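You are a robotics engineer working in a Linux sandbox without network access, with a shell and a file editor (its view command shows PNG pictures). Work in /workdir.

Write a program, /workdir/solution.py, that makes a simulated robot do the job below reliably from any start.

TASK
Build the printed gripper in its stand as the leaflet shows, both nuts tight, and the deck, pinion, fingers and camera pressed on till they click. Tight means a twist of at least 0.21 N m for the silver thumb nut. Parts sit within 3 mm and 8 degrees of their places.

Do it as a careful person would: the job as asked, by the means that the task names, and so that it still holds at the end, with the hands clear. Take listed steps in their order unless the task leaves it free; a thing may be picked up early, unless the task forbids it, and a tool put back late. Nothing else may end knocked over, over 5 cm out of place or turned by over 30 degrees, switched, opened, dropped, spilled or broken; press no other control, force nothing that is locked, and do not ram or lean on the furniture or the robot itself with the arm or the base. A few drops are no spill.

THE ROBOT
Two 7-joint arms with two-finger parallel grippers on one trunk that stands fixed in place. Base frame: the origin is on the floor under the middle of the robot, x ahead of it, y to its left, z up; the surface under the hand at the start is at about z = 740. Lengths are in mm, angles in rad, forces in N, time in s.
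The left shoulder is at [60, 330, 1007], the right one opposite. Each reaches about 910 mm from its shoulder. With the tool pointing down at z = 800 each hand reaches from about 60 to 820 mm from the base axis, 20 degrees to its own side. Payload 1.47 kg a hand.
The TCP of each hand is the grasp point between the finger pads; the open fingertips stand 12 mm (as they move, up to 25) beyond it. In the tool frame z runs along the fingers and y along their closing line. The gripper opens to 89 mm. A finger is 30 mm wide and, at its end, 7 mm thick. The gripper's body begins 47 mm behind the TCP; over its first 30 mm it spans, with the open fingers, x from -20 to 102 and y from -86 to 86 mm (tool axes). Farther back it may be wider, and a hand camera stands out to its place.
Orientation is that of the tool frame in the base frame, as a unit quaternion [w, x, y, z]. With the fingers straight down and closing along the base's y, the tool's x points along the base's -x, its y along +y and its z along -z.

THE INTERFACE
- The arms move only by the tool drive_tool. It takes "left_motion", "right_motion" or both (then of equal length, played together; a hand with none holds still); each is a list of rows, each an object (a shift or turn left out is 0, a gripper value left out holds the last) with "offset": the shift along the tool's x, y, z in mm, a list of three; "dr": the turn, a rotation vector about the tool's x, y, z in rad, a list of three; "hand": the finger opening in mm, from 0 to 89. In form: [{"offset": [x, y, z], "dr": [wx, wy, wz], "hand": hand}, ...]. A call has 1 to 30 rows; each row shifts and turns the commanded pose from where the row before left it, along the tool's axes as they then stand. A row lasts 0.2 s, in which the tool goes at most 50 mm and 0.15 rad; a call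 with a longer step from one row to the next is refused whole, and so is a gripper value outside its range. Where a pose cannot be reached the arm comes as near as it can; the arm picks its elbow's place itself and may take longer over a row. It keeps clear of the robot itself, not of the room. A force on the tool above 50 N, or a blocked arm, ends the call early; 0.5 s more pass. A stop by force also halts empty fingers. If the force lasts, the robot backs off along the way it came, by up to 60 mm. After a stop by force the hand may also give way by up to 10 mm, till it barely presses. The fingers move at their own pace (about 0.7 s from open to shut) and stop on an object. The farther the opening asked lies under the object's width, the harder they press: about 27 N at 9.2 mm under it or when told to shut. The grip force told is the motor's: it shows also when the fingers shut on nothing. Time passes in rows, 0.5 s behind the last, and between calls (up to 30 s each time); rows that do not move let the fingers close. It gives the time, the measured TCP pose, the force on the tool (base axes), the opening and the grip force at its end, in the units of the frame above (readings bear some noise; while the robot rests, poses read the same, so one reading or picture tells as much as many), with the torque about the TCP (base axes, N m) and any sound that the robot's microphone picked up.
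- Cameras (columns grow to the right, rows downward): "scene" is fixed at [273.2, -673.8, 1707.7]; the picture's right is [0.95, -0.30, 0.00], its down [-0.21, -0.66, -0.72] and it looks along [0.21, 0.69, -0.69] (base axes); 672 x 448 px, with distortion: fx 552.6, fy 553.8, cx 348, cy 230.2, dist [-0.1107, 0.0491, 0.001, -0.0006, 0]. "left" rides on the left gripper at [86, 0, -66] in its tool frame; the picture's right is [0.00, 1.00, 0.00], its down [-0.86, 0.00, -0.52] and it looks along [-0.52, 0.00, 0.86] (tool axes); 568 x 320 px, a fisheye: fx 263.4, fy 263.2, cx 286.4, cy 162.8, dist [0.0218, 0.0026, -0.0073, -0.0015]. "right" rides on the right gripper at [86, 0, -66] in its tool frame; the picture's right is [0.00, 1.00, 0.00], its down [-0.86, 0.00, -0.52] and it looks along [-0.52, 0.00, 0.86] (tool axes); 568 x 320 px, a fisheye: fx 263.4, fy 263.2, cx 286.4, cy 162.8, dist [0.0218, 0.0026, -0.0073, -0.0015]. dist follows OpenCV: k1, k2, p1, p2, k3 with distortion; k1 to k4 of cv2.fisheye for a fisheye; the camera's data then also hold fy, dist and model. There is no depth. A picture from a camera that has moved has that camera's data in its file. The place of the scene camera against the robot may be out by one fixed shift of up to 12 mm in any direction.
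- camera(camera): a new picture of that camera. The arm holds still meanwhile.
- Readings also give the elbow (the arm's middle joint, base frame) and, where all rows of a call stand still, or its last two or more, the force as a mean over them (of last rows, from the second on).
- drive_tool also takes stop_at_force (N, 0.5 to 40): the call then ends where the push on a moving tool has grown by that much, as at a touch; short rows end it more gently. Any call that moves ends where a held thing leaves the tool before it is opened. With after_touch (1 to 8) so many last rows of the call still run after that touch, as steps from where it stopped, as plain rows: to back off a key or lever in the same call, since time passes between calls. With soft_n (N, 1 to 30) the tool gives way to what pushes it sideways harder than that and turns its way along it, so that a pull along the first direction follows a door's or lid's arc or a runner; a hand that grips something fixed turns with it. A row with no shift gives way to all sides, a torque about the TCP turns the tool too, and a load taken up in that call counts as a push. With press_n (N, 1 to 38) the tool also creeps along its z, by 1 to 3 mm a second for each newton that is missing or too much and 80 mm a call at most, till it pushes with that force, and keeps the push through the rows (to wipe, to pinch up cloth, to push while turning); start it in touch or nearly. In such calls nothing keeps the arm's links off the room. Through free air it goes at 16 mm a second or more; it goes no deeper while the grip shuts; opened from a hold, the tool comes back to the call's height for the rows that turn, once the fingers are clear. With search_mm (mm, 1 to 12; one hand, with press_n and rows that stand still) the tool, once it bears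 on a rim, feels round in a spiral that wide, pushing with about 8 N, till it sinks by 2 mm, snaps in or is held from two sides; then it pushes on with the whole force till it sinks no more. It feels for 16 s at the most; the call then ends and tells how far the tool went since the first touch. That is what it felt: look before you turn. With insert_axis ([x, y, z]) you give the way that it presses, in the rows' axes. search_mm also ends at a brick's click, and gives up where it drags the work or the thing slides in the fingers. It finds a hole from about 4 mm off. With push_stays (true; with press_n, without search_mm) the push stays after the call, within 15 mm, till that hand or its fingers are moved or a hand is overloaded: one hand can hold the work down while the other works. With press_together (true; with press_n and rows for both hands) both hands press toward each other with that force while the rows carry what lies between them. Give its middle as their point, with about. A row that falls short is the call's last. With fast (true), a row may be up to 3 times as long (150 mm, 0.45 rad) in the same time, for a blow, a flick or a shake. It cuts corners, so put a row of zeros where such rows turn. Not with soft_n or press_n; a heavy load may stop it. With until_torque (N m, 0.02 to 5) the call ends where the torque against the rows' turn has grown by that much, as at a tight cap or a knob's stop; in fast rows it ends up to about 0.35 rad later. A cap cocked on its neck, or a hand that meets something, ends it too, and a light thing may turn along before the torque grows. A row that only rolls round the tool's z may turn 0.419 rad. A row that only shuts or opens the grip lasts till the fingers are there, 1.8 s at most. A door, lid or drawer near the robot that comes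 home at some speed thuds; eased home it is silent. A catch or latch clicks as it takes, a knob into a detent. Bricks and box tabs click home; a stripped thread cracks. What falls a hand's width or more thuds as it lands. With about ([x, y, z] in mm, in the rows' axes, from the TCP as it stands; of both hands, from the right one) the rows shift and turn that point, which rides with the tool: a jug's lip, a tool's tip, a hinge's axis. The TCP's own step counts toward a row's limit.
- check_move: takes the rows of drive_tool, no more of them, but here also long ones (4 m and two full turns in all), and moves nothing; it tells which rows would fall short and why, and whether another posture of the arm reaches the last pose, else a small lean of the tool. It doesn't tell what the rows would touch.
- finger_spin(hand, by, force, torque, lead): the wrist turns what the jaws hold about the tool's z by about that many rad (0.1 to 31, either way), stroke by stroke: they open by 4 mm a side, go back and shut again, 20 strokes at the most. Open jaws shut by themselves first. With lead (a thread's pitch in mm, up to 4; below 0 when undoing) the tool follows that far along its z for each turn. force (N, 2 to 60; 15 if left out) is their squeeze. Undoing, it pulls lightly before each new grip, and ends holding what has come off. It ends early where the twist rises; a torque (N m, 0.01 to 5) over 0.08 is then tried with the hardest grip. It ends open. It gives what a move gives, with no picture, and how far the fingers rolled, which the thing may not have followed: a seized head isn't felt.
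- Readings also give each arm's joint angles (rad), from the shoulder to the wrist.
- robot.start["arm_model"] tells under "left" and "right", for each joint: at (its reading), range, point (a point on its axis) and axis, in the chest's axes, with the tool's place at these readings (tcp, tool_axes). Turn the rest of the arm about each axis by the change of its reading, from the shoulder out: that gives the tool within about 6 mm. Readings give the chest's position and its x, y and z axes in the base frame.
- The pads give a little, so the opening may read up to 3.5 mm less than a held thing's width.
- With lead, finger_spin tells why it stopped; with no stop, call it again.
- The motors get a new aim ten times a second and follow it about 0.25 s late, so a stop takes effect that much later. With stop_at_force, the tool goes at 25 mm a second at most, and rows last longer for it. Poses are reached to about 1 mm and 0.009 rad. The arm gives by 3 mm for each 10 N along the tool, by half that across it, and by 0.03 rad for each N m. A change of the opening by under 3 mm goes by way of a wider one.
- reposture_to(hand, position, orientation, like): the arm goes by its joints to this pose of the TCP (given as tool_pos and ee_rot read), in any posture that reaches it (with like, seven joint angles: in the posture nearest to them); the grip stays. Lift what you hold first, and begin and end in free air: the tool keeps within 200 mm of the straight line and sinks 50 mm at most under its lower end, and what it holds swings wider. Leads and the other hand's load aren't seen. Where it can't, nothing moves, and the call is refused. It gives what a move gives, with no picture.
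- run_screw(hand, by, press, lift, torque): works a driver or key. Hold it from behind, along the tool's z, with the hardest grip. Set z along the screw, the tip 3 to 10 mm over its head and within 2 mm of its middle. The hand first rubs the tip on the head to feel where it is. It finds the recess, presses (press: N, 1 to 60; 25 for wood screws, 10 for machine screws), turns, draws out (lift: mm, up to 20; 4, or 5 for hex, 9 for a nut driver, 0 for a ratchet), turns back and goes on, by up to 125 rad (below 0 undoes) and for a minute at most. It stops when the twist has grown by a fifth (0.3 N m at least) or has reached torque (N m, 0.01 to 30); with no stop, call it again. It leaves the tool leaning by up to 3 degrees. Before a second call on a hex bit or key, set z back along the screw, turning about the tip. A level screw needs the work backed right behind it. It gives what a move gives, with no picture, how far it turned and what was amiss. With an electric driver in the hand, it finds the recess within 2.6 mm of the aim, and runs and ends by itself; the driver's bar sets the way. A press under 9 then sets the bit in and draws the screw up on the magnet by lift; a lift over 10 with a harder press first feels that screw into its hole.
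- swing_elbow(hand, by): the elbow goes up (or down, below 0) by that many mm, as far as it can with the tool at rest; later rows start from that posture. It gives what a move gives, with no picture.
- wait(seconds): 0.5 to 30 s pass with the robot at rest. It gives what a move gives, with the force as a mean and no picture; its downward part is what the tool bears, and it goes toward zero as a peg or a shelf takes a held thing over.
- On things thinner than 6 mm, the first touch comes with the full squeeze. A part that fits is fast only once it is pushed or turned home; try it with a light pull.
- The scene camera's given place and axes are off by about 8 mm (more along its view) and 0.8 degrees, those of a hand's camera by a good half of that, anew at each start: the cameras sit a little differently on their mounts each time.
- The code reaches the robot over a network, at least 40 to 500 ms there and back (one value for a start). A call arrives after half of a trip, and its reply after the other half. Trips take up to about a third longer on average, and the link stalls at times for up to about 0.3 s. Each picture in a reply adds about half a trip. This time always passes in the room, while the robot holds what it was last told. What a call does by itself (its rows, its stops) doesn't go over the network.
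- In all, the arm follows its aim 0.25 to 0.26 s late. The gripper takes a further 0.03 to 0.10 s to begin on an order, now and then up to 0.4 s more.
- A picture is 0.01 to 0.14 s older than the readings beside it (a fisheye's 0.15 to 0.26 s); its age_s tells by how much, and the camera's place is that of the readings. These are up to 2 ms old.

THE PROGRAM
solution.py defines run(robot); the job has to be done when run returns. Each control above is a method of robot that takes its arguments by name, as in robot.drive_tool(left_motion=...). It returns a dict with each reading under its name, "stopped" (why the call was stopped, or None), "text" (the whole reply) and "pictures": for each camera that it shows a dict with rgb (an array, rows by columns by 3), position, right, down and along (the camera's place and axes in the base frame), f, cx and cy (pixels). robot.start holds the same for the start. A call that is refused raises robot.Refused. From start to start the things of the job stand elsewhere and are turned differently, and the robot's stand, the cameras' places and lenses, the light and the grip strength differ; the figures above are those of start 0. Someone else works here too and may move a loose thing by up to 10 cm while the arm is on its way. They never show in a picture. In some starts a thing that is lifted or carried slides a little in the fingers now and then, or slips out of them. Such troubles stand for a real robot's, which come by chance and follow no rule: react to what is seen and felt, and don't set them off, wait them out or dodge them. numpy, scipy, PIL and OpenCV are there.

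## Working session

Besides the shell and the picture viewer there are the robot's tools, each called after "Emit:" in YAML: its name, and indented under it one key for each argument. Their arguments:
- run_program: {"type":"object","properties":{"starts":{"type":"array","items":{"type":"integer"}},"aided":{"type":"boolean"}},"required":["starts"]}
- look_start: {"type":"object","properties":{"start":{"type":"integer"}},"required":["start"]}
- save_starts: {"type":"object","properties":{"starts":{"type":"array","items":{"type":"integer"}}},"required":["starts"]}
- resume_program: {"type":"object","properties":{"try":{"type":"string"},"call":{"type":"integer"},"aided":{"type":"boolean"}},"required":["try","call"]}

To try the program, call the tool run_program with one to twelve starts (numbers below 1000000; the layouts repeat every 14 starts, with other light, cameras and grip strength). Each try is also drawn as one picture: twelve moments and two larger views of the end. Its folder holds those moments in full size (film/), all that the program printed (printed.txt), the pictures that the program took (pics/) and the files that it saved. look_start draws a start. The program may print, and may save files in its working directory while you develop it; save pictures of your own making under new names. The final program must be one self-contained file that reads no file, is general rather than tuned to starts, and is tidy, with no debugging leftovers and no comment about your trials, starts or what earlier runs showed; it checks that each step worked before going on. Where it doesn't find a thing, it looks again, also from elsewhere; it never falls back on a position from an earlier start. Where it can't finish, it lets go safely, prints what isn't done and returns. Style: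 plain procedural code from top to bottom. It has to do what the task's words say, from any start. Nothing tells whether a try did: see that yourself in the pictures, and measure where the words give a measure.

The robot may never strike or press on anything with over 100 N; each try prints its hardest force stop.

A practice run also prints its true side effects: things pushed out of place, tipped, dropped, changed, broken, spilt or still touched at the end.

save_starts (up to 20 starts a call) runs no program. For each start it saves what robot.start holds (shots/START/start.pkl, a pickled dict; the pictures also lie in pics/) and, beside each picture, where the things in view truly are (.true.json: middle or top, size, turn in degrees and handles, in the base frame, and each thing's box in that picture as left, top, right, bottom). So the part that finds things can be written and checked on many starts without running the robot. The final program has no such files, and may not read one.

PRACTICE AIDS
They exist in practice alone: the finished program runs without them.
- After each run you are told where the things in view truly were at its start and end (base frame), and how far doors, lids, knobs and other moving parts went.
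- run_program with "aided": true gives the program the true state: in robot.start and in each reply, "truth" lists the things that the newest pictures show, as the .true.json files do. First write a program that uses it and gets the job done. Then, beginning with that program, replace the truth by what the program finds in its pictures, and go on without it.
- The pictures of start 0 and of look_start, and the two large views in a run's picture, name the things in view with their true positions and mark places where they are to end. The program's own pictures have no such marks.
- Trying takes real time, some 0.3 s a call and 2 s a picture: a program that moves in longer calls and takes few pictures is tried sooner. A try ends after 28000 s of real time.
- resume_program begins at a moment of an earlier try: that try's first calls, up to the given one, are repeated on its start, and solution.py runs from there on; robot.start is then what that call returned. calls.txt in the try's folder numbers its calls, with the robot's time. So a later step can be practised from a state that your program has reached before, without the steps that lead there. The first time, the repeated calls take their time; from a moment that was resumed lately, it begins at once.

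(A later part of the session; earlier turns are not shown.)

```bash
cd /workdir; cat src/10_head.py src/20_shapes.py src/25_arms.py
```

```text
"""Builds the printed gripper in its stand, step by step as the leaflet shows.

Every part is found by fitting its shape to the edges in the hand cameras' pictures.
The left hand puts the parts in from straight above. A part that it cannot take like
that is first set down in front of the stand, by either hand.

Poses are 4 x 4 matrices. Lengths are in mm, angles in degrees, joint angles in rad.
"""
import functools
import itertools

import cv2
import numpy as np
from scipy import ndimage, optimize
from scipy.spatial.transform import Rotation

HANDS = ("left", "right")
W = {}  # the robot, its last readings and all that is known of the table


class Trouble(Exception):
    """A step did not work."""


# ---------------------------------------------------------------- poses

def shift(x=0.0, y=0.0, z=0.0):
    T = np.eye(4)
    T[:3, 3] = x, y, z
    return T


def turn(x=0.0, y=0.0, z=0.0):
    T = np.eye(4)
    T[:3, :3] = cv2.Rodrigues(np.radians([x, y, z]))[0]
    return T


def nudge(v):
    return shift(*v[:3]) @ turn(*v[3:6])


def inv(T):
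    return np.linalg.inv(T)


def apply(T, points):
    return np.asarray(points, float) @ T[:3, :3].T + T[:3, 3]


def rotvec(T):
    return np.degrees(Rotation.from_matrix(T[:3, :3]).as_rotvec())


def wrap(angle, period=360.0):
    return (angle + period / 2) % period - period / 2


def heading(T):
    return np.degrees(np.arctan2(T[1, 0], T[0, 0]))


def lean(T):
    return np.degrees(np.arccos(np.clip(T[2, 2], -1, 1)))


def apart(A, B):
    return np.hypot(*(A[:2, 3] - B[:2, 3]))


DOWN = turn(y=180)


# ---------------------------------------------------------------- shapes

def rect(x0, x1, y0, y1):
    return np.array([[x0, y0], [x1, y0], [x1, y1], [x0, y1]], float)


def circle(r, x=0.0, n=20):
    a = np.arange(n) * 2 * np.pi / n
    return np.c_[x + r * np.cos(a), r * np.sin(a)]


def rounded(hx, hy, r, n=3):
    corners = []
    for k, (sx, sy) in enumerate([(1, 1), (-1, 1), (-1, -1), (1, -1)]):
        a = (k + np.arange(n + 1) / n) * np.pi / 2
        corners.append(np.c_[sx * (hx - r) + r * np.cos(a), sy * (hy - r) + r * np.sin(a)])
    return np.vstack(corners)


def level(outline, z):
    return np.c_[np.asarray(outline, float), np.full(len(outline), float(z))]


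def prism(outline, z0, z1, top=None):
    return np.stack([level(outline, z0), level(outline if top is None else top, z1)])


def box(x0, x1, y0, y1, z0, z1, taper=0.0):
    return prism(rect(x0, x1, y0, y1), z0, z1, rect(x0 + taper, x1 - taper, y0 + taper, y1 - taper))


def faces(solid):
    """The normals and offsets of a convex solid's faces: sides, bottom, top."""
    low, high = solid
    normals = np.cross(np.roll(low, -1, 0) - low, high - low)
    normals = np.vstack([normals / np.linalg.norm(normals, axis=1, keepdims=True), [0, 0, -1], [0, 0, 1]])
    return normals, np.sum(normals * np.vstack([low, low[:1], high[:1]]), axis=1)


def within(hulls, points, margin=0.0):
    return np.any([np.all(points @ n.T <= d + margin, axis=-1) for n, d in hulls], axis=0)


def shape(solids, marks=(), step=1.5):
    """Convex solids and outlines drawn on them, with points along their edges and over their skin."""
    hulls = [faces(s) for s in solids]
    lines = [(a, b, (0, 0, 1), (0, 0, 1)) for m in marks for a, b in zip(m, np.roll(m, -1, 0))]
    skin = []
    for (low, high), (n, _) in zip(solids, hulls):
        for i in range(len(low)):
            lines += [(low[i - 1], low[i], n[:-2][i - 1], n[-2]), (high[i - 1], high[i], n[:-2][i - 1], n[-1]),
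                      (low[i], high[i], n[i], n[:-2][i - 1])]
        lo, hi = low.min(0), np.maximum(low.max(0), high.max(0))
        grid = np.stack(np.meshgrid(*[np.linspace(a + 0.6, b - 0.6, 2 + int((b - a) / (2.5 * step)))
                                      for a, b in zip(lo, hi)]), -1).reshape(-1, 3)
        skin.append(grid[within([faces((low, high))], grid) & ~within([faces((low, high))], grid, -2.5)])
    lines = np.array(lines, float)
    length = np.linalg.norm(lines[:, 1] - lines[:, 0], axis=1)
    counts = np.maximum(1, np.round(length / step)).astype(int)
    start, end, n1, n2 = np.repeat(lines, counts, 0).transpose(1, 0, 2)
    points = start + np.concatenate([(np.arange(k) + 0.5) / k for k in counts])[:, None] * (end - start)
    along = (end - start) / np.repeat(length, counts)[:, None]
    a = (np.arange(24)[:, None] + 0.5) * np.pi / 12
    ring = n1[:, None] * np.cos(a) + np.cross(along, n1)[:, None] * np.sin(a)
    filled = within(hulls, points[:, None] + 0.2 * ring).mean(1)
    drawn = np.all(n1 == n2, axis=1)
    smooth = (np.sum(n1 * n2, axis=1) > 0.85) & ~drawn
    keep = drawn | (filled < 0.47) | (smooth & (filled < 0.55))
    corners = np.vstack([s.reshape(-1, 3) for s in solids])
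    return dict(solids=solids, hulls=hulls, corners=corners, skin=np.vstack(skin), points=points[keep],
                along=along[keep], n1=n1[keep], n2=n2[keep], smooth=smooth[keep], drawn=drawn[keep],
                middle=(corners.min(0) + corners.max(0)) / 2, size=np.ptp(corners, axis=0))


def part_shapes():
    """Each part as it sits in the gripper, its origin under its middle. x is to the right, y to the back."""
    pocket = [[-28.8, -22.8], [18.9, -22.8], [28.8, -12.9], [28.8, 22.8], [-28.8, 22.8]]
    key = [[18.9, -22.8], [28.8, -22.8], [28.8, -12.9]]
    keyed_wall = [[18.4, -22], [18.6, -22], [28, -12.6], [28, 22], [18.4, 22]]
    channel = np.array([[-46.5, -23.3], [28.3, -23.3], [28.3, -9.8], [15.9, -9.8], [15.9, 9.8], [46.5, 9.8]])
    motor = rounded(17.35, 17.35, 3.8, 1)
    slot = rect(13.3, 46.9, 14.1, 23.3)
    tooth = level([[9.1, -1.85], [13.9, -0.35], [13.9, 0.35], [9.1, 1.85]], 0)
    rack_tooth = np.array([[-2.35, -1.8], [-0.55, -6.3], [0.55, -6.3], [2.35, -1.8]])
    return dict(
        stand=shape([box(-49.7, 49.7, -41.7, 41.7, 0, 8), box(49.7, 71.8, -11.7, 11.7, 0, 4.5),
                     box(-71.8, -49.7, -11.7, 11.7, 0, 4.5), box(-36, 36, -30, -22.8, 8, 16), box(-36, 36, 22.8, 30, 8, 16),
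                     box(-36, -28.8, -22.8, 22.8, 8, 16), box(28.8, 36, -22.8, 22.8, 8, 16), prism(key, 8, 16)],
                    [level(pocket, 8), level(rect(-36, 36, -30, 30), 8)], 2.5),
        case=shape([box(-18.4, 18.4, -22, 22, 0, 5), box(-18.4, 18.4, -22, -18.1, 5, 10),
                    box(-18.4, 18.4, 18.1, 22, 5, 10), box(-28, -18.4, -22, 22, 0, 42), prism(keyed_wall, 0, 42),
                    box(20.2, 26.2, -3, 3, 42, 46.3), box(20.2, 26.2, -3, 3, 46.3, 47.4, 1),
                    box(-26.2, -20.2, -7, 7, 42, 46.3), box(-26.2, -20.2, -7, 7, 46.3, 47.4, 1)], step=2),
        motor=shape([prism(motor, 0, 33.7), prism(circle(11), 33.7, 36), prism(circle(2.45, n=12), 36, 59.7)],
                    [level(motor, 9.3), level(motor, 25.8)], 2),
        deck=shape([prism(rounded(84, 27, 6.4), 0, 18.8), box(-11, 11, -48, -27, 0, 15.5),
                    box(-23, 23, 27, 42.5, 0, 15.5), prism(circle(2.9, 74, 12), 18.8, 30),
                    prism(circle(2.9, -74, 12), 18.8, 30)],
                   [level(np.vstack([channel, -channel]), 18.8), level(rect(-6.3, 6.3, -44.4, -31.8), 15.5),
                    level(rect(-18.3, 18.3, 35.5, 37.5), 15.5)], 2.5),
        pinion=shape([prism(circle(9.6), 0, 9.6), prism(circle(8.1), 9.6, 21)]
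                     + [prism(apply(turn(z=30 * k), tooth)[:, :2], 0, 9.6) for k in range(12)],
                     [level(circle(2.75, n=12), 21)]),
        rack=shape([box(-27, 27, -1.8, 6.5, 0, 10.3), box(15.3, 27, -1.7, 6.5, 10.3, 36.3),
                    box(15.3, 27, -1.7, 6.5, 36.3, 38, 1.3)]
                   + [prism(rack_tooth + [-24.6 + 2 * np.pi * k, 0], 0, 10.3) for k in range(8)]),
        cover=shape([prism(rounded(84, 27, 6.6), 0, 5)],
                    [level(m, 5) for m in (slot, -slot, circle(8.65), circle(3.3, 74, 12), circle(3.3, -74, 12))], 2),
        nut=shape([prism(circle(7.5), 0, 12.7), prism(circle(13.6), 12.7, 22.8)], [level(circle(3.5, n=12), 22.8)]),
        finger=shape([box(-13, 13, -17.5, 17.5, 0, 18.8), box(-13, -3.2, -17.5, -1.7, 18.8, 56.5),
                      box(-13, -3.2, -17.5, -1.7, 56.5, 58, 1.5)]),
        tip=shape([box(-8.4, 8.4, -11.35, 11.35, 0, 23.2), box(-8.4, 8.4, -11.35, 11.35, 23.2, 25, 1.5)]),
        board=shape([box(-18, 18, -0.8, 0.8, 0, 40), box(-11, 11, -6.5, 6.5, 21.8, 37.6)]),
        mast=shape([box(-6, 6, -6, 6, 0, 50), prism(circle(3.85, n=16), 50, 57.8),
                    prism(circle(3.85, n=16), 57.8, 59, circle(2.8, n=16))]),
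        camera=shape([prism(circle(13), 0, 18.3), prism(circle(13), 18.3, 20, circle(12)), prism(circle(6.8), 20, 25.6)]),
        block=shape([box(-52.5, 52.5, -18, 18, 0, 12)], step=2.5),
        rest=shape([box(-60, 60, -30, 30, 0, 4), box(-60, -50, -30, 30, 4, 14), box(50, 60, -30, 30, 4, 14)], step=2.5))


SHAPES = part_shapes()


def fingertip(opening):
    """How far the fingertips stand beyond the TCP."""
    return -25.0 + 50.0 * np.sqrt(1 - ((opening - 22.0) / 100.0) ** 2)


def hand_solids(opening):
    """The fingers and the gripper's body in the tool frame."""
    y, z = opening / 2, fingertip(opening)
    solids = [box(-29, 29, -52, 52, -75, -44), box(-38, 38, -52, 52, -185, -75), box(-57, -30, -25, 25, -119, -79),
              box(72, 109, -14, 14, -98, -61), box(30, 75, -6, 6, -122, -80)]
    for x, y0, y1, z0, z1 in ((16, 0, 6.7, -39, 0), (9, 6.7, 12.5, -39, -9), (15, 0, 15, -70, -39),
                              (8, 15, 30, -72, -48), (8, 30, 50, -85, -57)):
        solids += [box(-x, x, y + y0, y + y1, z + z0, z + z1), box(-x, x, -y - y1, -y - y0, z + z0, z + z1)]
    return solids


# ---------------------------------------------------------------- the arms

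def command(name, **arguments):
    """Calls one of the robot's controls, keeps its readings and notices a part that has left the fingers."""
    try:
        W["read"] = getattr(W["robot"], name)(**arguments)
    except W["robot"].Refused as refusal:
        raise Trouble(f"{name} was refused: {refusal}")
    W["heard"] += str(W["read"].get("heard") or "")
    for thing in filter(None, map(held_by, HANDS)):
        if opening_of(thing["hand"]) < thing["width"] - 5:
            forget(thing)
            W["aim"].clear()
            raise Trouble(f"the {thing['kind']} slipped out of the fingers")
    return W["read"]


def held_by(hand):
    return next((t for t in W["things"] if t["hand"] == hand), None)


def forget(thing):
    W["things"] = [t for t in W["things"] if t is not thing]


def tool_pose(hand):
    """The tool's pose as its camera has it: the arm's own readings are out by a millimetre or two."""
    T = shift(*W["read"][hand + "_tool_pos"] + W["bias"][hand])
    T[:3, :3] = Rotation.from_quat(np.roll(W["read"][hand + "_ee_rot"], -1)).as_matrix()
    return T


def opening_of(hand):
    return W["read"][hand + "_grip_width"]


def joints_of(hand):
    return np.array(W["read"][hand + "_joint angles"], float)


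def shoulder(hand):
    return np.add(W["arms"][hand]["point"][0], W["chest"])


def forward(hand, q):
    """The tool's pose at these joint angles, and a point and the direction of each joint's axis."""
    model, R, t = W["arms"][hand], np.eye(3), W["chest"]
    points, axes = np.array(model["point"], float), np.array(model["axis"], float)
    for i in range(7):
        step = cv2.Rodrigues(axes[i] * (q[i] - model["at"][i]))[0]
        points[i], axes[i], t = R @ points[i] + t, R @ axes[i], R @ (points[i] - step @ points[i]) + t
        R = R @ step
    T = shift(*R @ model["tcp"] + t)
    T[:3, :3] = R @ np.transpose(model["tool_axes"])
    return T, points, axes


def posture(hand, T):
    """Joint angles that reach T with the elbow up and some room to spare, or None."""
    side = -1 if hand == "left" else 1
    out = T[:3, 3] - 250 * T[:3, 2] - shoulder(hand)
    if np.linalg.norm(out) > 735:
        return None
    bearing = np.degrees(np.arctan2(out[1], out[0]))
    upright = T @ DOWN
    twist = np.degrees(np.arctan2(upright[1, 0] - upright[0, 1], upright[0, 0] + upright[1, 1]))
    q = np.array([side * np.radians(bearing), 0.4, 0, 1.6, 0, 1.1, -side * np.radians(wrap(twist - 180 - bearing))])
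    low, high = np.transpose(W["arms"][hand]["range"]) + [[0.1], [-0.1]]
    low[3], low[2], high[2] = 0.6, 0, 0
    for _ in range(40):
        now, points, axes = forward(hand, q)
        error = np.r_[T[:3, 3] - now[:3, 3], 300 * cv2.Rodrigues(T[:3, :3] @ now[:3, :3].T)[0][:, 0]]
        if np.linalg.norm(error) < 1:
            return q
        J = np.r_[np.cross(axes, now[:3, 3] - points).T, 300 * axes.T] * (high > low)
        step = J.T @ np.linalg.solve(J @ J.T + 100 * np.eye(6), error)
        q = np.clip(q + step * min(1, 0.4 / np.abs(step).max()), low, high)
    return None


def aim_of(hand):
    """The pose that the arm was last told to hold, from which its next row starts."""
    return shift(*W["bias"][hand]) @ W["aim"][hand] if hand in W["aim"] else tool_pose(hand)


def move(hand, T, step=20.0, rest=0, **options):
    """Moves the tool straight to T, step mm in a row, and rests for some rows. Returns why it was stopped, or None."""
    start = aim_of(hand)
    way, spin = T[:3, 3] - start[:3, 3], np.radians(rotvec(inv(start) @ T))
    n = int(max(np.linalg.norm(way) / step, np.linalg.norm(spin) / 0.08)) + 1
    rows = [dict(offset=(way / n @ start[:3, :3] @ cv2.Rodrigues(spin * i / n)[0]).tolist(), dr=(spin / n).tolist())
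            for i in range(n)] + [dict(offset=[0, 0, 0])] * rest
    for first in range(0, len(rows), 30):
        stopped = command("drive_tool", **{hand + "_motion": rows[first:first + 30]}, **options)["stopped"]
        if stopped:
            share = (tool_pose(hand) - start)[:3, 3] @ way / max(way @ way, 1e-6)
            T = shift(*way * share) @ start @ turn(*np.degrees(spin) * np.clip(share, 0, 1))
            break
    W["aim"][hand] = shift(*-W["bias"][hand]) @ T
    return stopped


def reposture(hand, T, joints):
    """Takes the arm to T by its joints. Returns why it was stopped, or None."""
    aim = shift(*-W["bias"][hand]) @ T
    quaternion = np.roll(Rotation.from_matrix(aim[:3, :3]).as_quat(), 1)
    stopped = command("reposture_to", hand=hand, position=aim[:3, 3].tolist(), orientation=quaternion.tolist(),
                      like=joints.tolist())["stopped"]
    W["aim"][hand] = shift(*-W["bias"][hand]) @ tool_pose(hand) if stopped else aim
    return stopped


def relax(hand):
    """Lets the arm rest where it is, without pushing."""
    reposture(hand, tool_pose(hand), joints_of(hand))


def set_grip(hand, opening):
    command("drive_tool", **{hand + "_motion": [dict(hand=float(np.clip(opening, 0, 89)))]})


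def raised(T, by):
    return shift(z=by) @ T
```

```bash
cd /workdir; cat src/30_vision.py src/35_find.py
```

```text
# ---------------------------------------------------------------- pictures

MOUNT = shift(86.4, 0, -66) @ turn(y=-31.08) @ turn(z=90)  # a hand camera's nominal pose in its tool's frame


def as_view(hand, picture):
    """A hand camera's picture, with the camera's nominal pose and the tool's pose."""
    u, _, vt = np.linalg.svd(np.array([picture[k] for k in ("right", "down", "along")], float).T)
    nominal = shift(*picture["position"])
    nominal[:3, :3] = u @ vt
    rgb = picture["rgb"].astype(np.float32)
    return dict(hand=hand, nominal=nominal, tool=nominal @ inv(MOUNT), opening=opening_of(hand), rgb=rgb,
                tone=np.sqrt(rgb * 255), focal=np.array([picture["f"], picture["fy"]]),
                centre=np.array([picture["cx"], picture["cy"]]), dist=np.array(picture["dist"], float))


def camera_pose(view):
    return view["nominal"] @ W["camera_error"][view["hand"]]


def pixels(view, points):
    """Where points in the camera's frame show in its fisheye picture."""
    r = np.hypot(points[..., 0], points[..., 1]) + 1e-9
    angle = np.minimum(np.arctan2(r, points[..., 2]), 1.5)
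    scale = angle * np.polyval(np.r_[view["dist"][::-1], 1], angle * angle) / r
    return points[..., :2] * scale[..., None] * view["focal"] + view["centre"]


def in_picture(view, uv, border=4):
    h, w = view["rgb"].shape[:2]
    return ((np.abs(uv[..., 0] - w / 2) < w / 2 - border) & (np.abs(uv[..., 1] - h / 2) < h / 2 - border)
            & (np.linalg.norm((uv - view["centre"]) / view["focal"], axis=-1) < 1.0))


def sample(image, uv):
    """The image's values at the given pixels, which may be in an array of any shape."""
    flat = uv.reshape(-1, 2).astype(np.float32)
    padded = np.resize(flat, (len(flat) // 1000 + 1, 1000, 2))
    values = cv2.remap(image, padded, None, cv2.INTER_LINEAR, borderMode=cv2.BORDER_REPLICATE)
    return values.reshape((-1,) + image.shape[2:])[:len(flat)].reshape(uv.shape[:-1] + image.shape[2:])


def hidden(hulls, points, eye, margin=-0.05):
    """Which points have one of the convex hulls between them and the eye."""
    rays = eye - points
    covered = np.zeros(len(points), bool)
    for normals, offsets in hulls:
        rate = rays @ normals.T
        t = (offsets + margin - points @ normals.T) / np.where(np.abs(rate) < 1e-9, 1e-9, rate)
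        covered |= np.maximum(np.where(rate < 0, t, -1).max(1), 1e-3) < np.where(rate >= 0, t, 1).min(1)
    return covered


def behind(view, T, points, others=()):
    """Which points of a thing at T are out of the picture, or behind the fingers or other things."""
    eye, world = camera_pose(view)[:3, 3], apply(T, points)
    covered = ~in_picture(view, pixels(view, apply(inv(camera_pose(view)), world)))
    if "fingers" not in view:
        view["fingers"] = [faces(s) for s in hand_solids(view["opening"])[5:]]
    back = inv(view["tool"])
    covered |= hidden(view["fingers"], apply(back, world), apply(back, eye), 0.8)
    for kind, U in others:
        back, other = inv(U), SHAPES[kind]
        local, local_eye = apply(back, world), apply(back, eye)
        ray = local.mean(0) - local_eye
        miss = np.linalg.norm(np.cross(other["middle"] - local_eye, ray)) / np.linalg.norm(ray)
        if miss < (np.linalg.norm(other["size"]) + np.linalg.norm(np.ptp(local, axis=0))) / 2:
            covered |= hidden(other["hulls"], local, local_eye, -0.3)
    return covered


def visible_edges(kind, T, view, others=(), every=1):
    """Points on the part's edges that the view shows, and the edges' directions, in the part's frame."""
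    s = SHAPES[kind]
    eye = apply(inv(T), camera_pose(view)[:3, 3])
    facing1, facing2 = (np.sum((eye - s["points"]) * s[n], axis=1) > 0 for n in ("n1", "n2"))
    k = np.flatnonzero(np.where(s["smooth"], facing1 != facing2, facing1 | facing2))[::every]
    k = k[~hidden(s["hulls"], s["points"][k], eye)]
    k = k[~behind(view, T, s["points"][k], others)] if len(k) else k
    return s["points"][k], s["along"][k]


def edge_pixels(view, to_camera, points, along):
    """The pixels of edge points and the edges' normals in the picture."""
    uv = pixels(view, apply(to_camera, points))
    tangent = pixels(view, apply(to_camera, points + 0.1 * along)) - uv
    return uv, tangent[:, ::-1] * [1, -1] / (np.linalg.norm(tangent, axis=1, keepdims=True) + 1e-9)


def nearest_edges(view, uv, normals, spread):
    """How far along each normal the likeliest edge of the picture lies, and its contrast."""
    s = np.arange(-2 * spread - 1, 2 * spread + 1.01, 0.5)
    across = uv[:, None] + s[:, None] * normals[:, None]
    side = normals[:, None, ::-1] * [1, -1]
    profile = sum(sample(view["tone"], across + k * side) for k in (-1, 0, 1)) / 3
    slope = np.linalg.norm(profile[:, 2:] - profile[:, :-2], axis=2)
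    peak = (slope[:, 1:-1] >= slope[:, 2:]) & (slope[:, 1:-1] > slope[:, :-2])
    merit = np.sqrt(slope[:, 1:-1]) * peak * np.exp(-0.5 * (s[2:-2] / spread) ** 2)
    i, k = np.arange(len(uv)), merit.argmax(1) + 1
    a, b, c = slope[i, k - 1], slope[i, k], slope[i, k + 1]
    return s[k + 1] + 0.25 * (a - c) / np.minimum(a - 2 * b + c, -1e-6), b * (merit.max(1) > 0)


def fit_edges(sights, frames, sigma, spreads):
    """Finds the parameters, each near 0 within its sigma, that put model edges on the pictures' edges.

    sights lists (view, points, along); frames(parameters) gives each one's pose in its camera.
    Returns the parameters and the share of the points that have an edge under them.
    """
    x, sigma = np.zeros(len(sigma)), np.asarray(sigma, float)
    free = np.flatnonzero(sigma)
    support = [np.zeros(1)]
    for spread in spreads:
        H, g, support = np.diag(sigma[free] ** -2.0), -x[free] / sigma[free] ** 2, [np.zeros(1)]
        now, varied = frames(x), [frames(x + 0.01 * np.eye(len(x))[j]) for j in free]
        for i, (view, points, along) in enumerate(sights):
            if len(points) == 0:
                continue
            uv, normals = edge_pixels(view, now[i], points, along)
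            miss, contrast = nearest_edges(view, uv, normals, spread)
            weight = np.clip((contrast - 2) / 15, 0, 1) / (1 + (2 * miss / spread) ** 2) ** 2
            J = np.array([np.sum((pixels(view, apply(f[i], points)) - uv) * normals, axis=1) / 0.01 for f in varied])
            H, g = H + (J * weight) @ J.T, g + J @ (weight * miss)
            support.append(np.clip((contrast - 2) / 6, 0, 1) * np.exp(-0.5 * (miss / 0.7) ** 2))
        x[free] += np.linalg.solve(H, g)
    return x, np.concatenate(support).mean()


def refine(kind, T, views, sigma=(5, 5, 0, 0, 0, 10), others=(), spreads=(3, 2, 1.5, 1, 1), axes=None):
    """Fits a part's pose near T. sigma holds its freedom along and about the axes (the base's, if none)."""
    pivot = shift(*apply(T, SHAPES[kind]["middle"]))
    if axes is not None:
        pivot[:3, :3] = axes[:3, :3]
    rest = inv(pivot) @ T
    sights = [(v,) + visible_edges(kind, T, v, others) for v in views]
    cameras = [inv(camera_pose(v)) @ pivot for v in views]
    x, support = fit_edges(sights, lambda x: [c @ nudge(x) @ rest for c in cameras], sigma, spreads)
    return pivot @ nudge(x) @ rest, support


# ---------------------------------------------------------------- finding things

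# Tints are log(red / green) and log(blue / green), less those of the table's wood.
TINTS = dict(rack=(0.44, -0.58), pinion=(0.0, -0.9), camera=(0.11, 0.7), finger=(0.83, 0.07), mast=(-1.0, 0.25),
             board=(-0.8, -0.19), deck=(-1.0, 0.66))
GREY = np.array([-0.17, 0.25])
# The range of log brightness of the grey things, less that of the wood.
GREYS = dict(tip=(-9, -0.65), case=(-1.5, 0.0), motor=(-9, 9), nut=(-0.6, 9), cover=(0.05, 9), stand=(-9, 9),
             block=(-9, -0.4))
COUNTS = dict(case=1, motor=1, deck=1, pinion=1, rack=2, cover=1, nut=2, finger=2, tip=2, board=1, mast=1, camera=1,
              block=1)
# The turn about its upright axis after which a part looks the same (0 for a round one).
PERIODS = dict(motor=90, pinion=30, cover=180, nut=0, tip=180, board=180, mast=90, camera=0, block=180,
               stand=180)
REST_HEIGHT, SOCKET_HEIGHT = 14.3, 4.0  # of the cover on its rest and of the mast in its block


def ramp(x, x0, x1):
    return np.clip((x - x0) / (x1 - x0), 0, 1)


def tints(view):
    """The picture's tints and brightness, relative to the wood's."""
    if "tints" not in view:
        log = np.log(cv2.GaussianBlur(view["rgb"], (0, 0), 0.6) + 6)
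        tint, light = log[..., [0, 2]] - log[..., 1:2], log.mean(2)
        if view["hand"] not in W["wood"]:
            grid = np.mgrid[330:800:8, -150:420:8, W["table"]:W["table"] + 1].reshape(3, -1).T
            grid = grid[~behind(view, np.eye(4), grid)]
            W["wood"][view["hand"]] = np.median(sample(tint, pixels(view, apply(inv(camera_pose(view)), grid))), 0)
        tint = tint - W["wood"][view["hand"]]
        wood = np.linalg.norm(tint, axis=2) < 0.07
        view["tints"] = tint, light - np.median(light[wood] if wood.sum() > 500 else light)
    return view["tints"]


def likeness(view, kind):
    """How much each pixel has the colour of that kind of thing, from 0 to 1."""
    if ("like", kind) not in view:
        tint, light = tints(view)
        if kind == "wood":
            like = ramp(tint @ GREY / (GREY @ GREY), 0.5, 0.3) * ramp(np.linalg.norm(tint, axis=2), 0.35, 0.2)
            like *= ramp(light, -1.3, -0.9)
        else:
            colour = np.array(TINTS.get(kind, GREY))
            share = tint @ colour / (colour @ colour)
            aside = np.abs(tint @ [colour[1], -colour[0]]) / (colour @ colour)
            if kind in TINTS:
                like = ramp(share, 0.3, 0.55) * ramp(aside / np.maximum(share, 0.3), 0.4, 0.2)
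            else:
                like = np.maximum(ramp(share, 0.3, 0.55), ramp(light, -0.9, -1.3)) * ramp(share, 2.2, 1.7)
                like *= ramp(aside, 0.9, 0.55) * ramp(light, GREYS[kind][0] - 0.2, GREYS[kind][0])
                like *= ramp(light, GREYS[kind][1] + 0.2, GREYS[kind][1])
        view["like", kind] = like.astype(np.float32)
    return view["like", kind]


def silhouette(kind, T, view):
    mask = np.zeros(view["rgb"].shape[:2], np.uint8)
    to_camera = inv(camera_pose(view)) @ T
    for solid in SHAPES[kind]["solids"]:
        corners = solid.reshape(-1, 3)
        uv = pixels(view, apply(to_camera, np.vstack([corners, (corners + np.roll(corners, 1, 0)) / 2])))
        cv2.fillConvexPoly(mask, cv2.convexHull(np.round(uv * 8).astype(np.int32)), 1, shift=3)
    return mask


def shown(kind, T, view, others=()):
    """The share of a part that is in the picture and not behind something else."""
    points = SHAPES[kind]["skin"]
    return 1 - behind(view, T, points[::1 + len(points) // 60], others).mean()


def colour_match(kind, T, view, others=()):
    """Whether the part's colour fills its outline at T and ends there."""
    like, points = likeness(view, kind), SHAPES[kind]["skin"]
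    points = points[~behind(view, T, points, others)]
    if len(points) < 3:
        return 0.0
    inside = sample(like, pixels(view, apply(inv(camera_pose(view)) @ T, points))).mean()
    mask = silhouette(kind, T, view)
    ring = cv2.dilate(mask, np.ones((9, 9))) > cv2.dilate(mask, np.ones((3, 3)))
    return inside * (1 - 0.8 * like[ring].mean()) if ring.any() else 0.0


def resting_poses(kind, toppled=False):
    """The ways a part lies on the table, its middle over the origin, each with the period of its turn."""
    s = SHAPES[kind]
    if kind == "board" or (toppled and kind in ("block", "cover")):
        tilts = [] if toppled else [(turn(x=90), 360)]
    elif toppled:
        sides = {0: 1, 30: 1, 90: 1, 180: 2}.get(PERIODS.get(kind), 4)
        tilts = [(turn(x=90) @ turn(z=90 * k), 360) for k in range(sides)] + [(turn(x=180), PERIODS.get(kind, 360))]
    else:
        tilts = [(np.eye(4), PERIODS.get(kind, 360))]
    poses = []
    for tilt, period in tilts:
        T = tilt @ shift(*-s["middle"])
        T[2, 3] -= apply(T, s["corners"])[:, 2].min()
        poses.append((T, period))
    if kind == "cover" and not toppled:
        poses.append((shift(z=REST_HEIGHT) @ poses[0][0], poses[0][1]))
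    return poses


def edge_maps(view, kind, corner, size, zoom):
    """A shrunk window of the picture: its edges in 8 directions, and its likeness to the kind's colour."""
    M = np.array([[zoom, 0, -zoom * corner[0]], [0, zoom, -zoom * corner[1]]])
    tone, like = (cv2.warpAffine(cv2.GaussianBlur(image, (0, 0), 0.45 / zoom), M, (size, size),
                                 borderMode=cv2.BORDER_REPLICATE) for image in (view["tone"], likeness(view, kind)))
    gx, gy = (cv2.Sobel(tone, cv2.CV_32F, *d) / 8 for d in ((1, 0), (0, 1)))
    full = np.linalg.norm([gx, gy], axis=(0, 3)) + 1e-6
    maps = []
    for a in np.arange(8) * np.pi / 8:
        part = np.linalg.norm(gx * np.cos(a) + gy * np.sin(a), axis=2) / full
        maps.append(cv2.GaussianBlur(ramp(full, 1.5, 10) * part ** 4, (0, 0), 0.8))
    return np.array(maps), like


def search(kind, place, radius, views, rests, others=(), turns=None):
    """The best fit of a part lying near the place in one of the resting poses: (score, pose)."""
    s = SHAPES[kind]
    extent = np.linalg.norm(s["size"]) / 2
    base = shift(place[0], place[1], W["table"])
    middle = apply(base @ rests[0][0], s["middle"])
    windows, step = [], 0.0
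    for view in views:
        to_camera = inv(camera_pose(view))
        uv = pixels(view, apply(to_camera, middle + np.vstack([np.zeros(3), np.eye(3)])))
        scale = np.linalg.norm(uv[1:] - uv[0], axis=1).max()
        zoom = min(1.0, 26 / (extent * scale))
        size = int(2.6 * zoom * scale * (extent + radius)) + 12
        corner = uv[0] - size / 2 / zoom
        windows.append((view, to_camera, corner, zoom, size, (uv[1:3] - uv[0]) * zoom,
                        *edge_maps(view, kind, corner, size, zoom)))
        step += 1.4 / (zoom * scale) / len(views)
    n = int(np.ceil(radius / step))
    moves = np.mgrid[-n:n + 1, -n:n + 1].reshape(2, -1).T * step
    skin, found = s["skin"][::1 + len(s["skin"]) // 40], []
    for index, (rest, period) in enumerate(rests):
        for angle in (np.arange(0, max(period, 1), 7.5) if turns is None else turns):
            T, score = base @ turn(z=angle) @ rest, np.zeros(len(moves))
            for view, to_camera, corner, zoom, size, jacobian, maps, like in windows:
                points, along = visible_edges(kind, T, view, others, 2)
                if len(points) < 8:
                    continue
                uv, normals = edge_pixels(view, to_camera @ T, points, along)
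                bins = np.round(np.arctan2(normals[:, 1], normals[:, 0]) * 8 / np.pi).astype(int) % 8
                uv = np.vstack([uv, pixels(view, apply(to_camera @ T, skin))])
                at = np.clip((uv - corner) * zoom + (moves @ jacobian)[:, None] + 0.5, 0, size - 1).astype(int)
                u, v, k = at[..., 0], at[..., 1], len(bins)
                score += maps[bins, v[:, :k], u[:, :k]].mean(1) * (0.3 + like[v[:, k:], u[:, k:]].mean(1))
            found.append((score.max(), index, angle, shift(*moves[score.argmax()]) @ T))
    tried, best = [], (0.0, base @ rests[0][0])
    coarse = 2 / min(w[3] for w in windows)
    for _, index, angle, T in sorted(found, key=lambda f: -f[0]):
        if len(tried) < 3 + len(rests) // 2 and all(
                i != index or abs(wrap(a - angle, max(rests[index][1], 1))) > 20 for i, a in tried):
            tried.append((index, angle))
            T, _ = refine(kind, T, views, others=others, spreads=(coarse, max(coarse / 2, 1.5)))
            best = max(best, judge(kind, T, views, others), key=lambda b: b[0])
    if kind in ("case", "deck"):  # these look nearly the same the other way round
        best = max((judge(kind, best[1] @ turn(z=a), views, others) for a in (0, 180)), key=lambda b: b[0])
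    return best


def judge(kind, T, views, others=()):
    """Refines the pose of a part on the table and scores it by edges and colour: (score, pose)."""
    T, support = refine(kind, T, views, others=others, spreads=(2, 1.5, 1, 1))
    return support * np.sqrt(np.mean([colour_match(kind, T, v, others) for v in views])), T


def table_grid(z=0.0):
    return np.mgrid[240:1000:4, -400:680:4, 0:1][..., 0].transpose(1, 2, 0) + [0, 0, W["table"] + z]


def colour_map(kind, views, z):
    """The likeness to a kind's colour over the table at the height z, and how many of the views show each cell."""
    grid, total, seen = table_grid(z), 0.0, 0.0
    for view in views:
        if "grid" not in view:
            cells = table_grid(10)[::2, ::2]
            clear = ~behind(view, np.eye(4), cells.reshape(-1, 3)).reshape(cells.shape[:2])
            view["grid"] = ndimage.binary_erosion(clear, border_value=1).repeat(2, 0).repeat(2, 1)
        local = apply(inv(camera_pose(view)), grid)
        weight = view["grid"] * (400 / np.linalg.norm(local, axis=2)) ** 2
        total, seen = total + weight * sample(likeness(view, kind), pixels(view, local)), seen + weight
    return total / np.maximum(seen, 1e-6), seen


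def best_views(kind, T, views, count=2):
    """The views that show a part at T nearest and most fully."""
    merit = [shown(kind, T, v) ** 3 / np.linalg.norm(camera_pose(v)[:3, 3] - T[:3, 3]) for v in views]
    return [views[i] for i in np.argsort(merit)[::-1][:count] if merit[i] > 0.4 * max(merit)]


def candidates(kind, views, allowed, count, others=(), toppled=False):
    """Fits of a kind of part at the likeliest blobs of its colour in the allowed cells: [(score, pose)]."""
    rests = resting_poses(kind, toppled)
    if not rests:
        return []
    size = np.abs(rests[-1][0][:3, :3]) @ SHAPES[kind]["size"]
    like, _ = colour_map(kind, views, apply(rests[-1][0], SHAPES[kind]["middle"])[2] * (1.3 if kind == "nut" else 0.8))
    width = np.sqrt(size[0] * size[1]) / 4
    blobs = ndimage.gaussian_filter(like, 0.35 * width) - 0.8 * ndimage.gaussian_filter(like, 0.9 * width)
    peaks = np.argwhere((blobs == ndimage.maximum_filter(blobs, int(width) | 1)) & (blobs > 0.03) & allowed)
    found = []
    for i, j in sorted(peaks, key=lambda p: -blobs[tuple(p)])[:count]:
        place = table_grid()[i, j]
        near = best_views(kind, shift(*place) @ rests[-1][0], views)
        if near:
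            found.append(search(kind, place, 6 + 0.2 * size[:2].max(), near, rests, others))
    return found
```

```bash
cd /workdir; cat src/40_travel.py src/45_survey.py
```

```text
# ---------------------------------------------------------------- keeping clear of things

FLOOR_CORNER, FLOOR_CELLS = np.array([100.0, -550.0]), (950, 1250)
BALL = np.vstack([level(circle(1, n=12), 0), level(circle(0.7, n=6), -0.7), [[0, 0, -1]]])
PARKED = dict(left=shift(330, 290, 1000) @ turn(z=180) @ DOWN, right=shift(260, -370, 930) @ turn(z=180) @ DOWN)


@functools.cache
def grown_room(margin):
    return cv2.dilate(W["room"], np.ones((2 * margin + 1,) * 2))


def terrain(margin, without=None, more=()):
    """The heights of all things and of the room in cells of 1 mm, grown sideways by the margin."""
    things = [(kind, T, margin) for kind, T in known(without)] + list(more)
    solids = [(apply(T, s.reshape(-1, 3)), m) for kind, T, m in things for s in SHAPES[kind]["solids"]]
    ground = np.zeros(FLOOR_CELLS, np.float32)
    for corners, grow in sorted(solids, key=lambda s: s[0][:, 2].max()):
        outline = (corners[:, None, :2] + circle(grow - 0.3, n=8) - FLOOR_CORNER).reshape(-1, 2)[:, ::-1]
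        cv2.fillConvexPoly(ground, cv2.convexHull(np.round(outline * 8).astype(np.int32)), corners[:, 2].max(), shift=3)
    return np.maximum(ground, grown_room(margin), out=ground)


def skyline(without=None, more=()):
    """What a hand travels over: the terrain, but no lower than a loose part that someone may have moved."""
    return np.maximum(terrain(10, without, more), W["table"] + 52)


def headroom(points, ground):
    i, j = np.clip(points[:, :2] - FLOOR_CORNER + 0.5, 0, np.subtract(FLOOR_CELLS, 1)).astype(int).T
    return np.min(points[:, 2] - ground[i, j])


@functools.cache
def hand_skin(opening):
    """Points over the hand's surface, in the tool frame."""
    points = []
    for solid in hand_solids(opening):
        low, high = solid.min((0, 1)), solid.max((0, 1))
        counts = 2 + ((high - low) / (5 if high[2] > -20 else 9)).astype(int)
        grid = np.stack(np.meshgrid(*map(np.linspace, low, high, counts)), -1).reshape(-1, 3)
        points.append(grid[np.any((grid == low) | (grid == high), axis=1)])
    return np.vstack(points)


def arm_skin(hand, q):
    p = forward(hand, q)[1]
    return np.vstack([c + r * BALL for c, r in ((p[3], 100), ((p[3] + p[5]) / 2, 85), (p[5], 80), (p[6], 55))])


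def loaded_skin(hand):
    """Points over the hand and over what it holds."""
    load = held_by(hand)
    points = hand_skin(round(opening_of(hand)))
    return points if load is None else np.vstack([points, apply(load["in_hand"], SHAPES[load["kind"]]["skin"])])


def reachable(hand, T, ground):
    q = posture(hand, T)
    return q is not None and headroom(arm_skin(hand, q), ground) > 0


def way_is_clear(hand, postures, ground):
    points = loaded_skin(hand)[::3]
    return all(headroom(np.vstack([apply(forward(hand, q)[0], points), arm_skin(hand, q)]), ground) > 8
               for a, b in zip(postures, postures[1:])
               for q in np.linspace(a, b, int(np.abs(b - a).max() / 0.04) + 3)[1:-1])


def lifted(hand, T, height, inward):
    """T at that height over the table or more, and drawn toward the table's middle till the arm reaches it."""
    middle = np.array([430.0, 0.3 * shoulder(hand)[1], max(T[2, 3], W["table"] + height)])
    for share in np.linspace(inward, 1, 11):
        U = shift(*(middle - T[:3, 3]) * [share, share, 1]) @ T
        if posture(hand, U) is not None:
            return U
    return T


def travel(hand, T):
    """Takes the hand to T by its joints, over and around what stands in the way."""
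    other = HANDS[hand == "left"]
    if W["at_work"] == other:
        W["at_work"] = None
        travel(other, PARKED[other])
    start, ground = tool_pose(hand), skyline()
    routes = [[T]]
    for inward, height in itertools.product((0, 0.3, 1), (130, 160, 200, 260)):
        a, b = lifted(hand, start, height, inward), lifted(hand, T, height, inward)
        routes += [[b, T], [a, T], [a, b, T]]
    for route in routes:
        postures = [posture(hand, U) for U in route]
        if all(q is not None for q in postures) and way_is_clear(hand, [joints_of(hand)] + postures, ground):
            break
    else:
        raise Trouble(f"the {hand} hand has no clear way")
    W["at_work"] = W["at_work"] if T is PARKED[hand] else hand
    for U, q in zip(route, postures):
        stopped = reposture(hand, U, q)
        if stopped:
            raise Trouble(f"the {hand} arm was stopped on its way: {stopped}")


def look(hand):
    """A picture from the hand's camera, once the arm has come to rest."""
    command("wait", seconds=0.5)
    view = as_view(hand, W["robot"].camera(camera=hand)["pictures"][hand])
    W["bias"][hand] = view["tool"][:3, 3] - W["read"][hand + "_tool_pos"]
    return view


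def look_at(hand, aim, distance, stances):
    """A picture of a point from the first (yaw, pitch) of the tool that is within reach, or None."""
    ground = skyline()
    for yaw, pitch in stances:
        T = turn(z=yaw) @ turn(y=pitch) @ DOWN
        T = shift(*aim - apply(T @ MOUNT, [0, 0, distance])) @ T
        if headroom(apply(T, loaded_skin(hand)), ground) > 15 and reachable(hand, T, ground):
            travel(hand, T)
            return look(hand)
    return None

# ---------------------------------------------------------------- the table

def stand_in(view, stand):
    """Where the corners of the stand show in a picture, and how sure that is."""
    fits = []
    for z in (-5, 0, 5):
        T = search("stand", stand[:2, 3], 14, [view], [(shift(z=z), 360)], turns=[heading(stand)])[1]
        fits.append(refine("stand", T, [view], (3, 3, 3, 0.2, 0.2, 1), spreads=(2, 2, 1.5, 1, 1, 1)))
    T, support = max(fits, key=lambda f: f[1])
    return pixels(view, apply(inv(camera_pose(view)) @ T, SHAPES["stand"]["corners"])), support


def calibrate(stand, views):
    """Finds how the cameras truly sit on the hands from pictures of the stand. Returns the stand's pose."""
    def frames(x):
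        errors = {hand: W["camera_error"][hand] @ nudge(x[6 * i + 6:]) for i, hand in enumerate(HANDS)}
        return [inv(v["nominal"] @ errors[v["hand"]]) @ stand @ nudge(x) for v in views]

    def misses(x):
        off = [(pixels(v, apply(T, SHAPES["stand"]["corners"])) - uv) * sure ** 3
               for v, T, (uv, sure) in zip(views, frames(x), seen)]
        return np.r_[np.ravel(off) / 3, x / sigma]

    seen = [stand_in(view, stand) for view in views]
    sigma = np.array([8, 8, 0.5, 0.02, 0.02, 2] + [4, 4, 4, 0.4, 0.4, 0.4] * 2)
    x = optimize.least_squares(misses, np.zeros(18), loss="soft_l1", f_scale=0.3).x
    for spreads in ((1.5, 1.5, 1), (1, 1, 1), None):
        stand = stand @ nudge(x)
        for i, hand in enumerate(HANDS):
            W["camera_error"][hand] = W["camera_error"][hand] @ nudge(x[6 * i + 6:])
        if spreads:
            sights = [(v,) + visible_edges("stand", stand, v) for v in views]
            x, support = fit_edges(sights, frames, sigma / 4, spreads)
    return stand, support


def footprints(things, margin):
    """The cells of the table's grid that these things cover."""
    covered = np.zeros(table_grid().shape[:2], np.uint8)
    for kind, T in things:
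        for solid in SHAPES[kind]["solids"]:
            outline = (apply(T, solid.reshape(-1, 3)) - table_grid()[0, 0])[:, 1::-1] * 2
            cv2.fillConvexPoly(covered, cv2.convexHull(outline.astype(np.int32)), 1, shift=3)
    return ndimage.distance_transform_edt(covered == 0) * 4 <= margin


def known(without=None):
    return [(t["kind"], t["pose"]) for t in W["things"] if t is not without and not t["hand"]]


def add_thing(kind, pose, fixed=False):
    W["things"].append(dict(kind=kind, pose=pose, fixed=fixed, hand=None))
    return W["things"][-1]


def find_bounds(views):
    """Where the table's wood ends: at the wall to the left and at the leaflet behind the stand."""
    wood, _ = colour_map("wood", views, 0)
    x, y = table_grid()[:, 0, 0], table_grid()[0, :, 1]
    along_wall = np.percentile(wood[(x > 450) & (x < 850)], 50, axis=0)
    along_leaflet = np.percentile(wood[:, np.abs(y - W["stand"][1, 3]) < 150], 85, axis=1)
    W["wall"] = y[(y > W["stand"][1, 3] + 200) & ((along_wall < 0.5) | (y == y[-1]))][0] - 2
    W["leaflet"] = x[(x > W["stand"][0, 3] + 150) & ((along_leaflet < 0.5) | (x == x[-1]))][0] - 2


def map_room(views):
    """The heights of the table, the wall, the leaflet and whatever else is not a known thing."""
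    wood, _ = colour_map("wood", views, 0)
    clutter = ndimage.binary_opening((wood < 0.7) & ~footprints(known(), 16), np.ones((9, 9)))
    x, y = table_grid()[..., 0], table_grid()[..., 1]
    clutter &= (y < W["wall"]) & (x > 280)
    runs, _ = ndimage.label(wood[np.searchsorted(x[:, 0], W["leaflet"] + 8)] < 0.5)
    span = ndimage.binary_dilation(runs == runs[np.searchsorted(y[0], W["stand"][1, 3])], iterations=5)
    beyond = x - W["leaflet"] - np.where(span, 0, 90)
    heights = np.maximum(80 * (clutter & ~(span & (beyond > -30))), (beyond > -3) * (10 + 2.7 * beyond))
    heights = np.where(y < W["wall"], heights, 2000)
    i, j = [np.clip((np.arange(n) + a - b + 2) // 4, 0, m - 1).astype(int)
            for n, a, b, m in zip(FLOOR_CELLS, FLOOR_CORNER, table_grid()[0, 0], wood.shape)]
    W["room"] = (W["table"] + heights[np.ix_(i, j)]).astype(np.float32)
    grown_room.cache_clear()


def missing(kind):
    return COUNTS[kind] - sum(t["kind"] == kind for t in W["things"])


def in_socket(kind, T):
    """The pose T, raised if it is that of the mast standing in its block."""
    held = kind == "mast" and lean(T) < 10 and any(k == "block" and apart(T, U) < 45 for k, U in known())
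    return raised(T, W["table"] + SOCKET_HEIGHT - T[2, 3]) if held else T


def find_things(views):
    """Finds the loose things anew: the surest first, and toppled ones last."""
    W["things"] = [t for t in W["things"] if t["fixed"] or t["hand"]]
    x, y = table_grid()[..., 0], table_grid()[..., 1]
    on_table = (y < W["wall"] - 5) & (x > 260) & (x < W["leaflet"] + np.where(np.abs(y - W["stand"][1, 3]) > 220, 25, -10))
    for least, extra, toppled in ((0.45, 1, False), (0.4, 5, False), (0.35, 3, True), (0.25, 3, False), (0.2, 3, True)):
        allowed, others = on_table & ~footprints([k for k in known() if k[0] not in ("block", "rest")], 5), known()
        pool = [(score, kind, T) for kind in COUNTS if missing(kind) > 0
                for score, T in candidates(kind, views, allowed, missing(kind) + extra, others, toppled)]
        for score, kind, T in sorted(pool, key=lambda p: -p[0]):
            middle = apply(T, SHAPES[kind]["middle"])
            taken = any(within(SHAPES[k]["hulls"], apply(inv(U), [[*middle[:2], U[2, 3] + 3], middle]), 4).any()
                        for k, U in known() if {k, kind} not in ({"mast", "block"}, {"cover", "rest"}))
            if score > least and missing(kind) > 0 and not taken:
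                add_thing(kind, T)["score"] = score
    for thing in W["things"]:
        if not thing["fixed"] and not thing["hand"]:
            thing["pose"] = in_socket(thing["kind"], thing["pose"])


def survey_views(offset=0):
    """Pictures of the whole table from above."""
    lines = [("right", -130, (420, 590, 760)), ("left", 90, (420, 590, 760)), ("left", 300, (760, 590, 420))]
    views = [look_at(hand, np.array([x - offset, y - offset, W["table"]]), 290, [(180, 22), (180, 32)])
             for hand, y, xs in lines for x in xs]
    return [view for view in views if view is not None]
```

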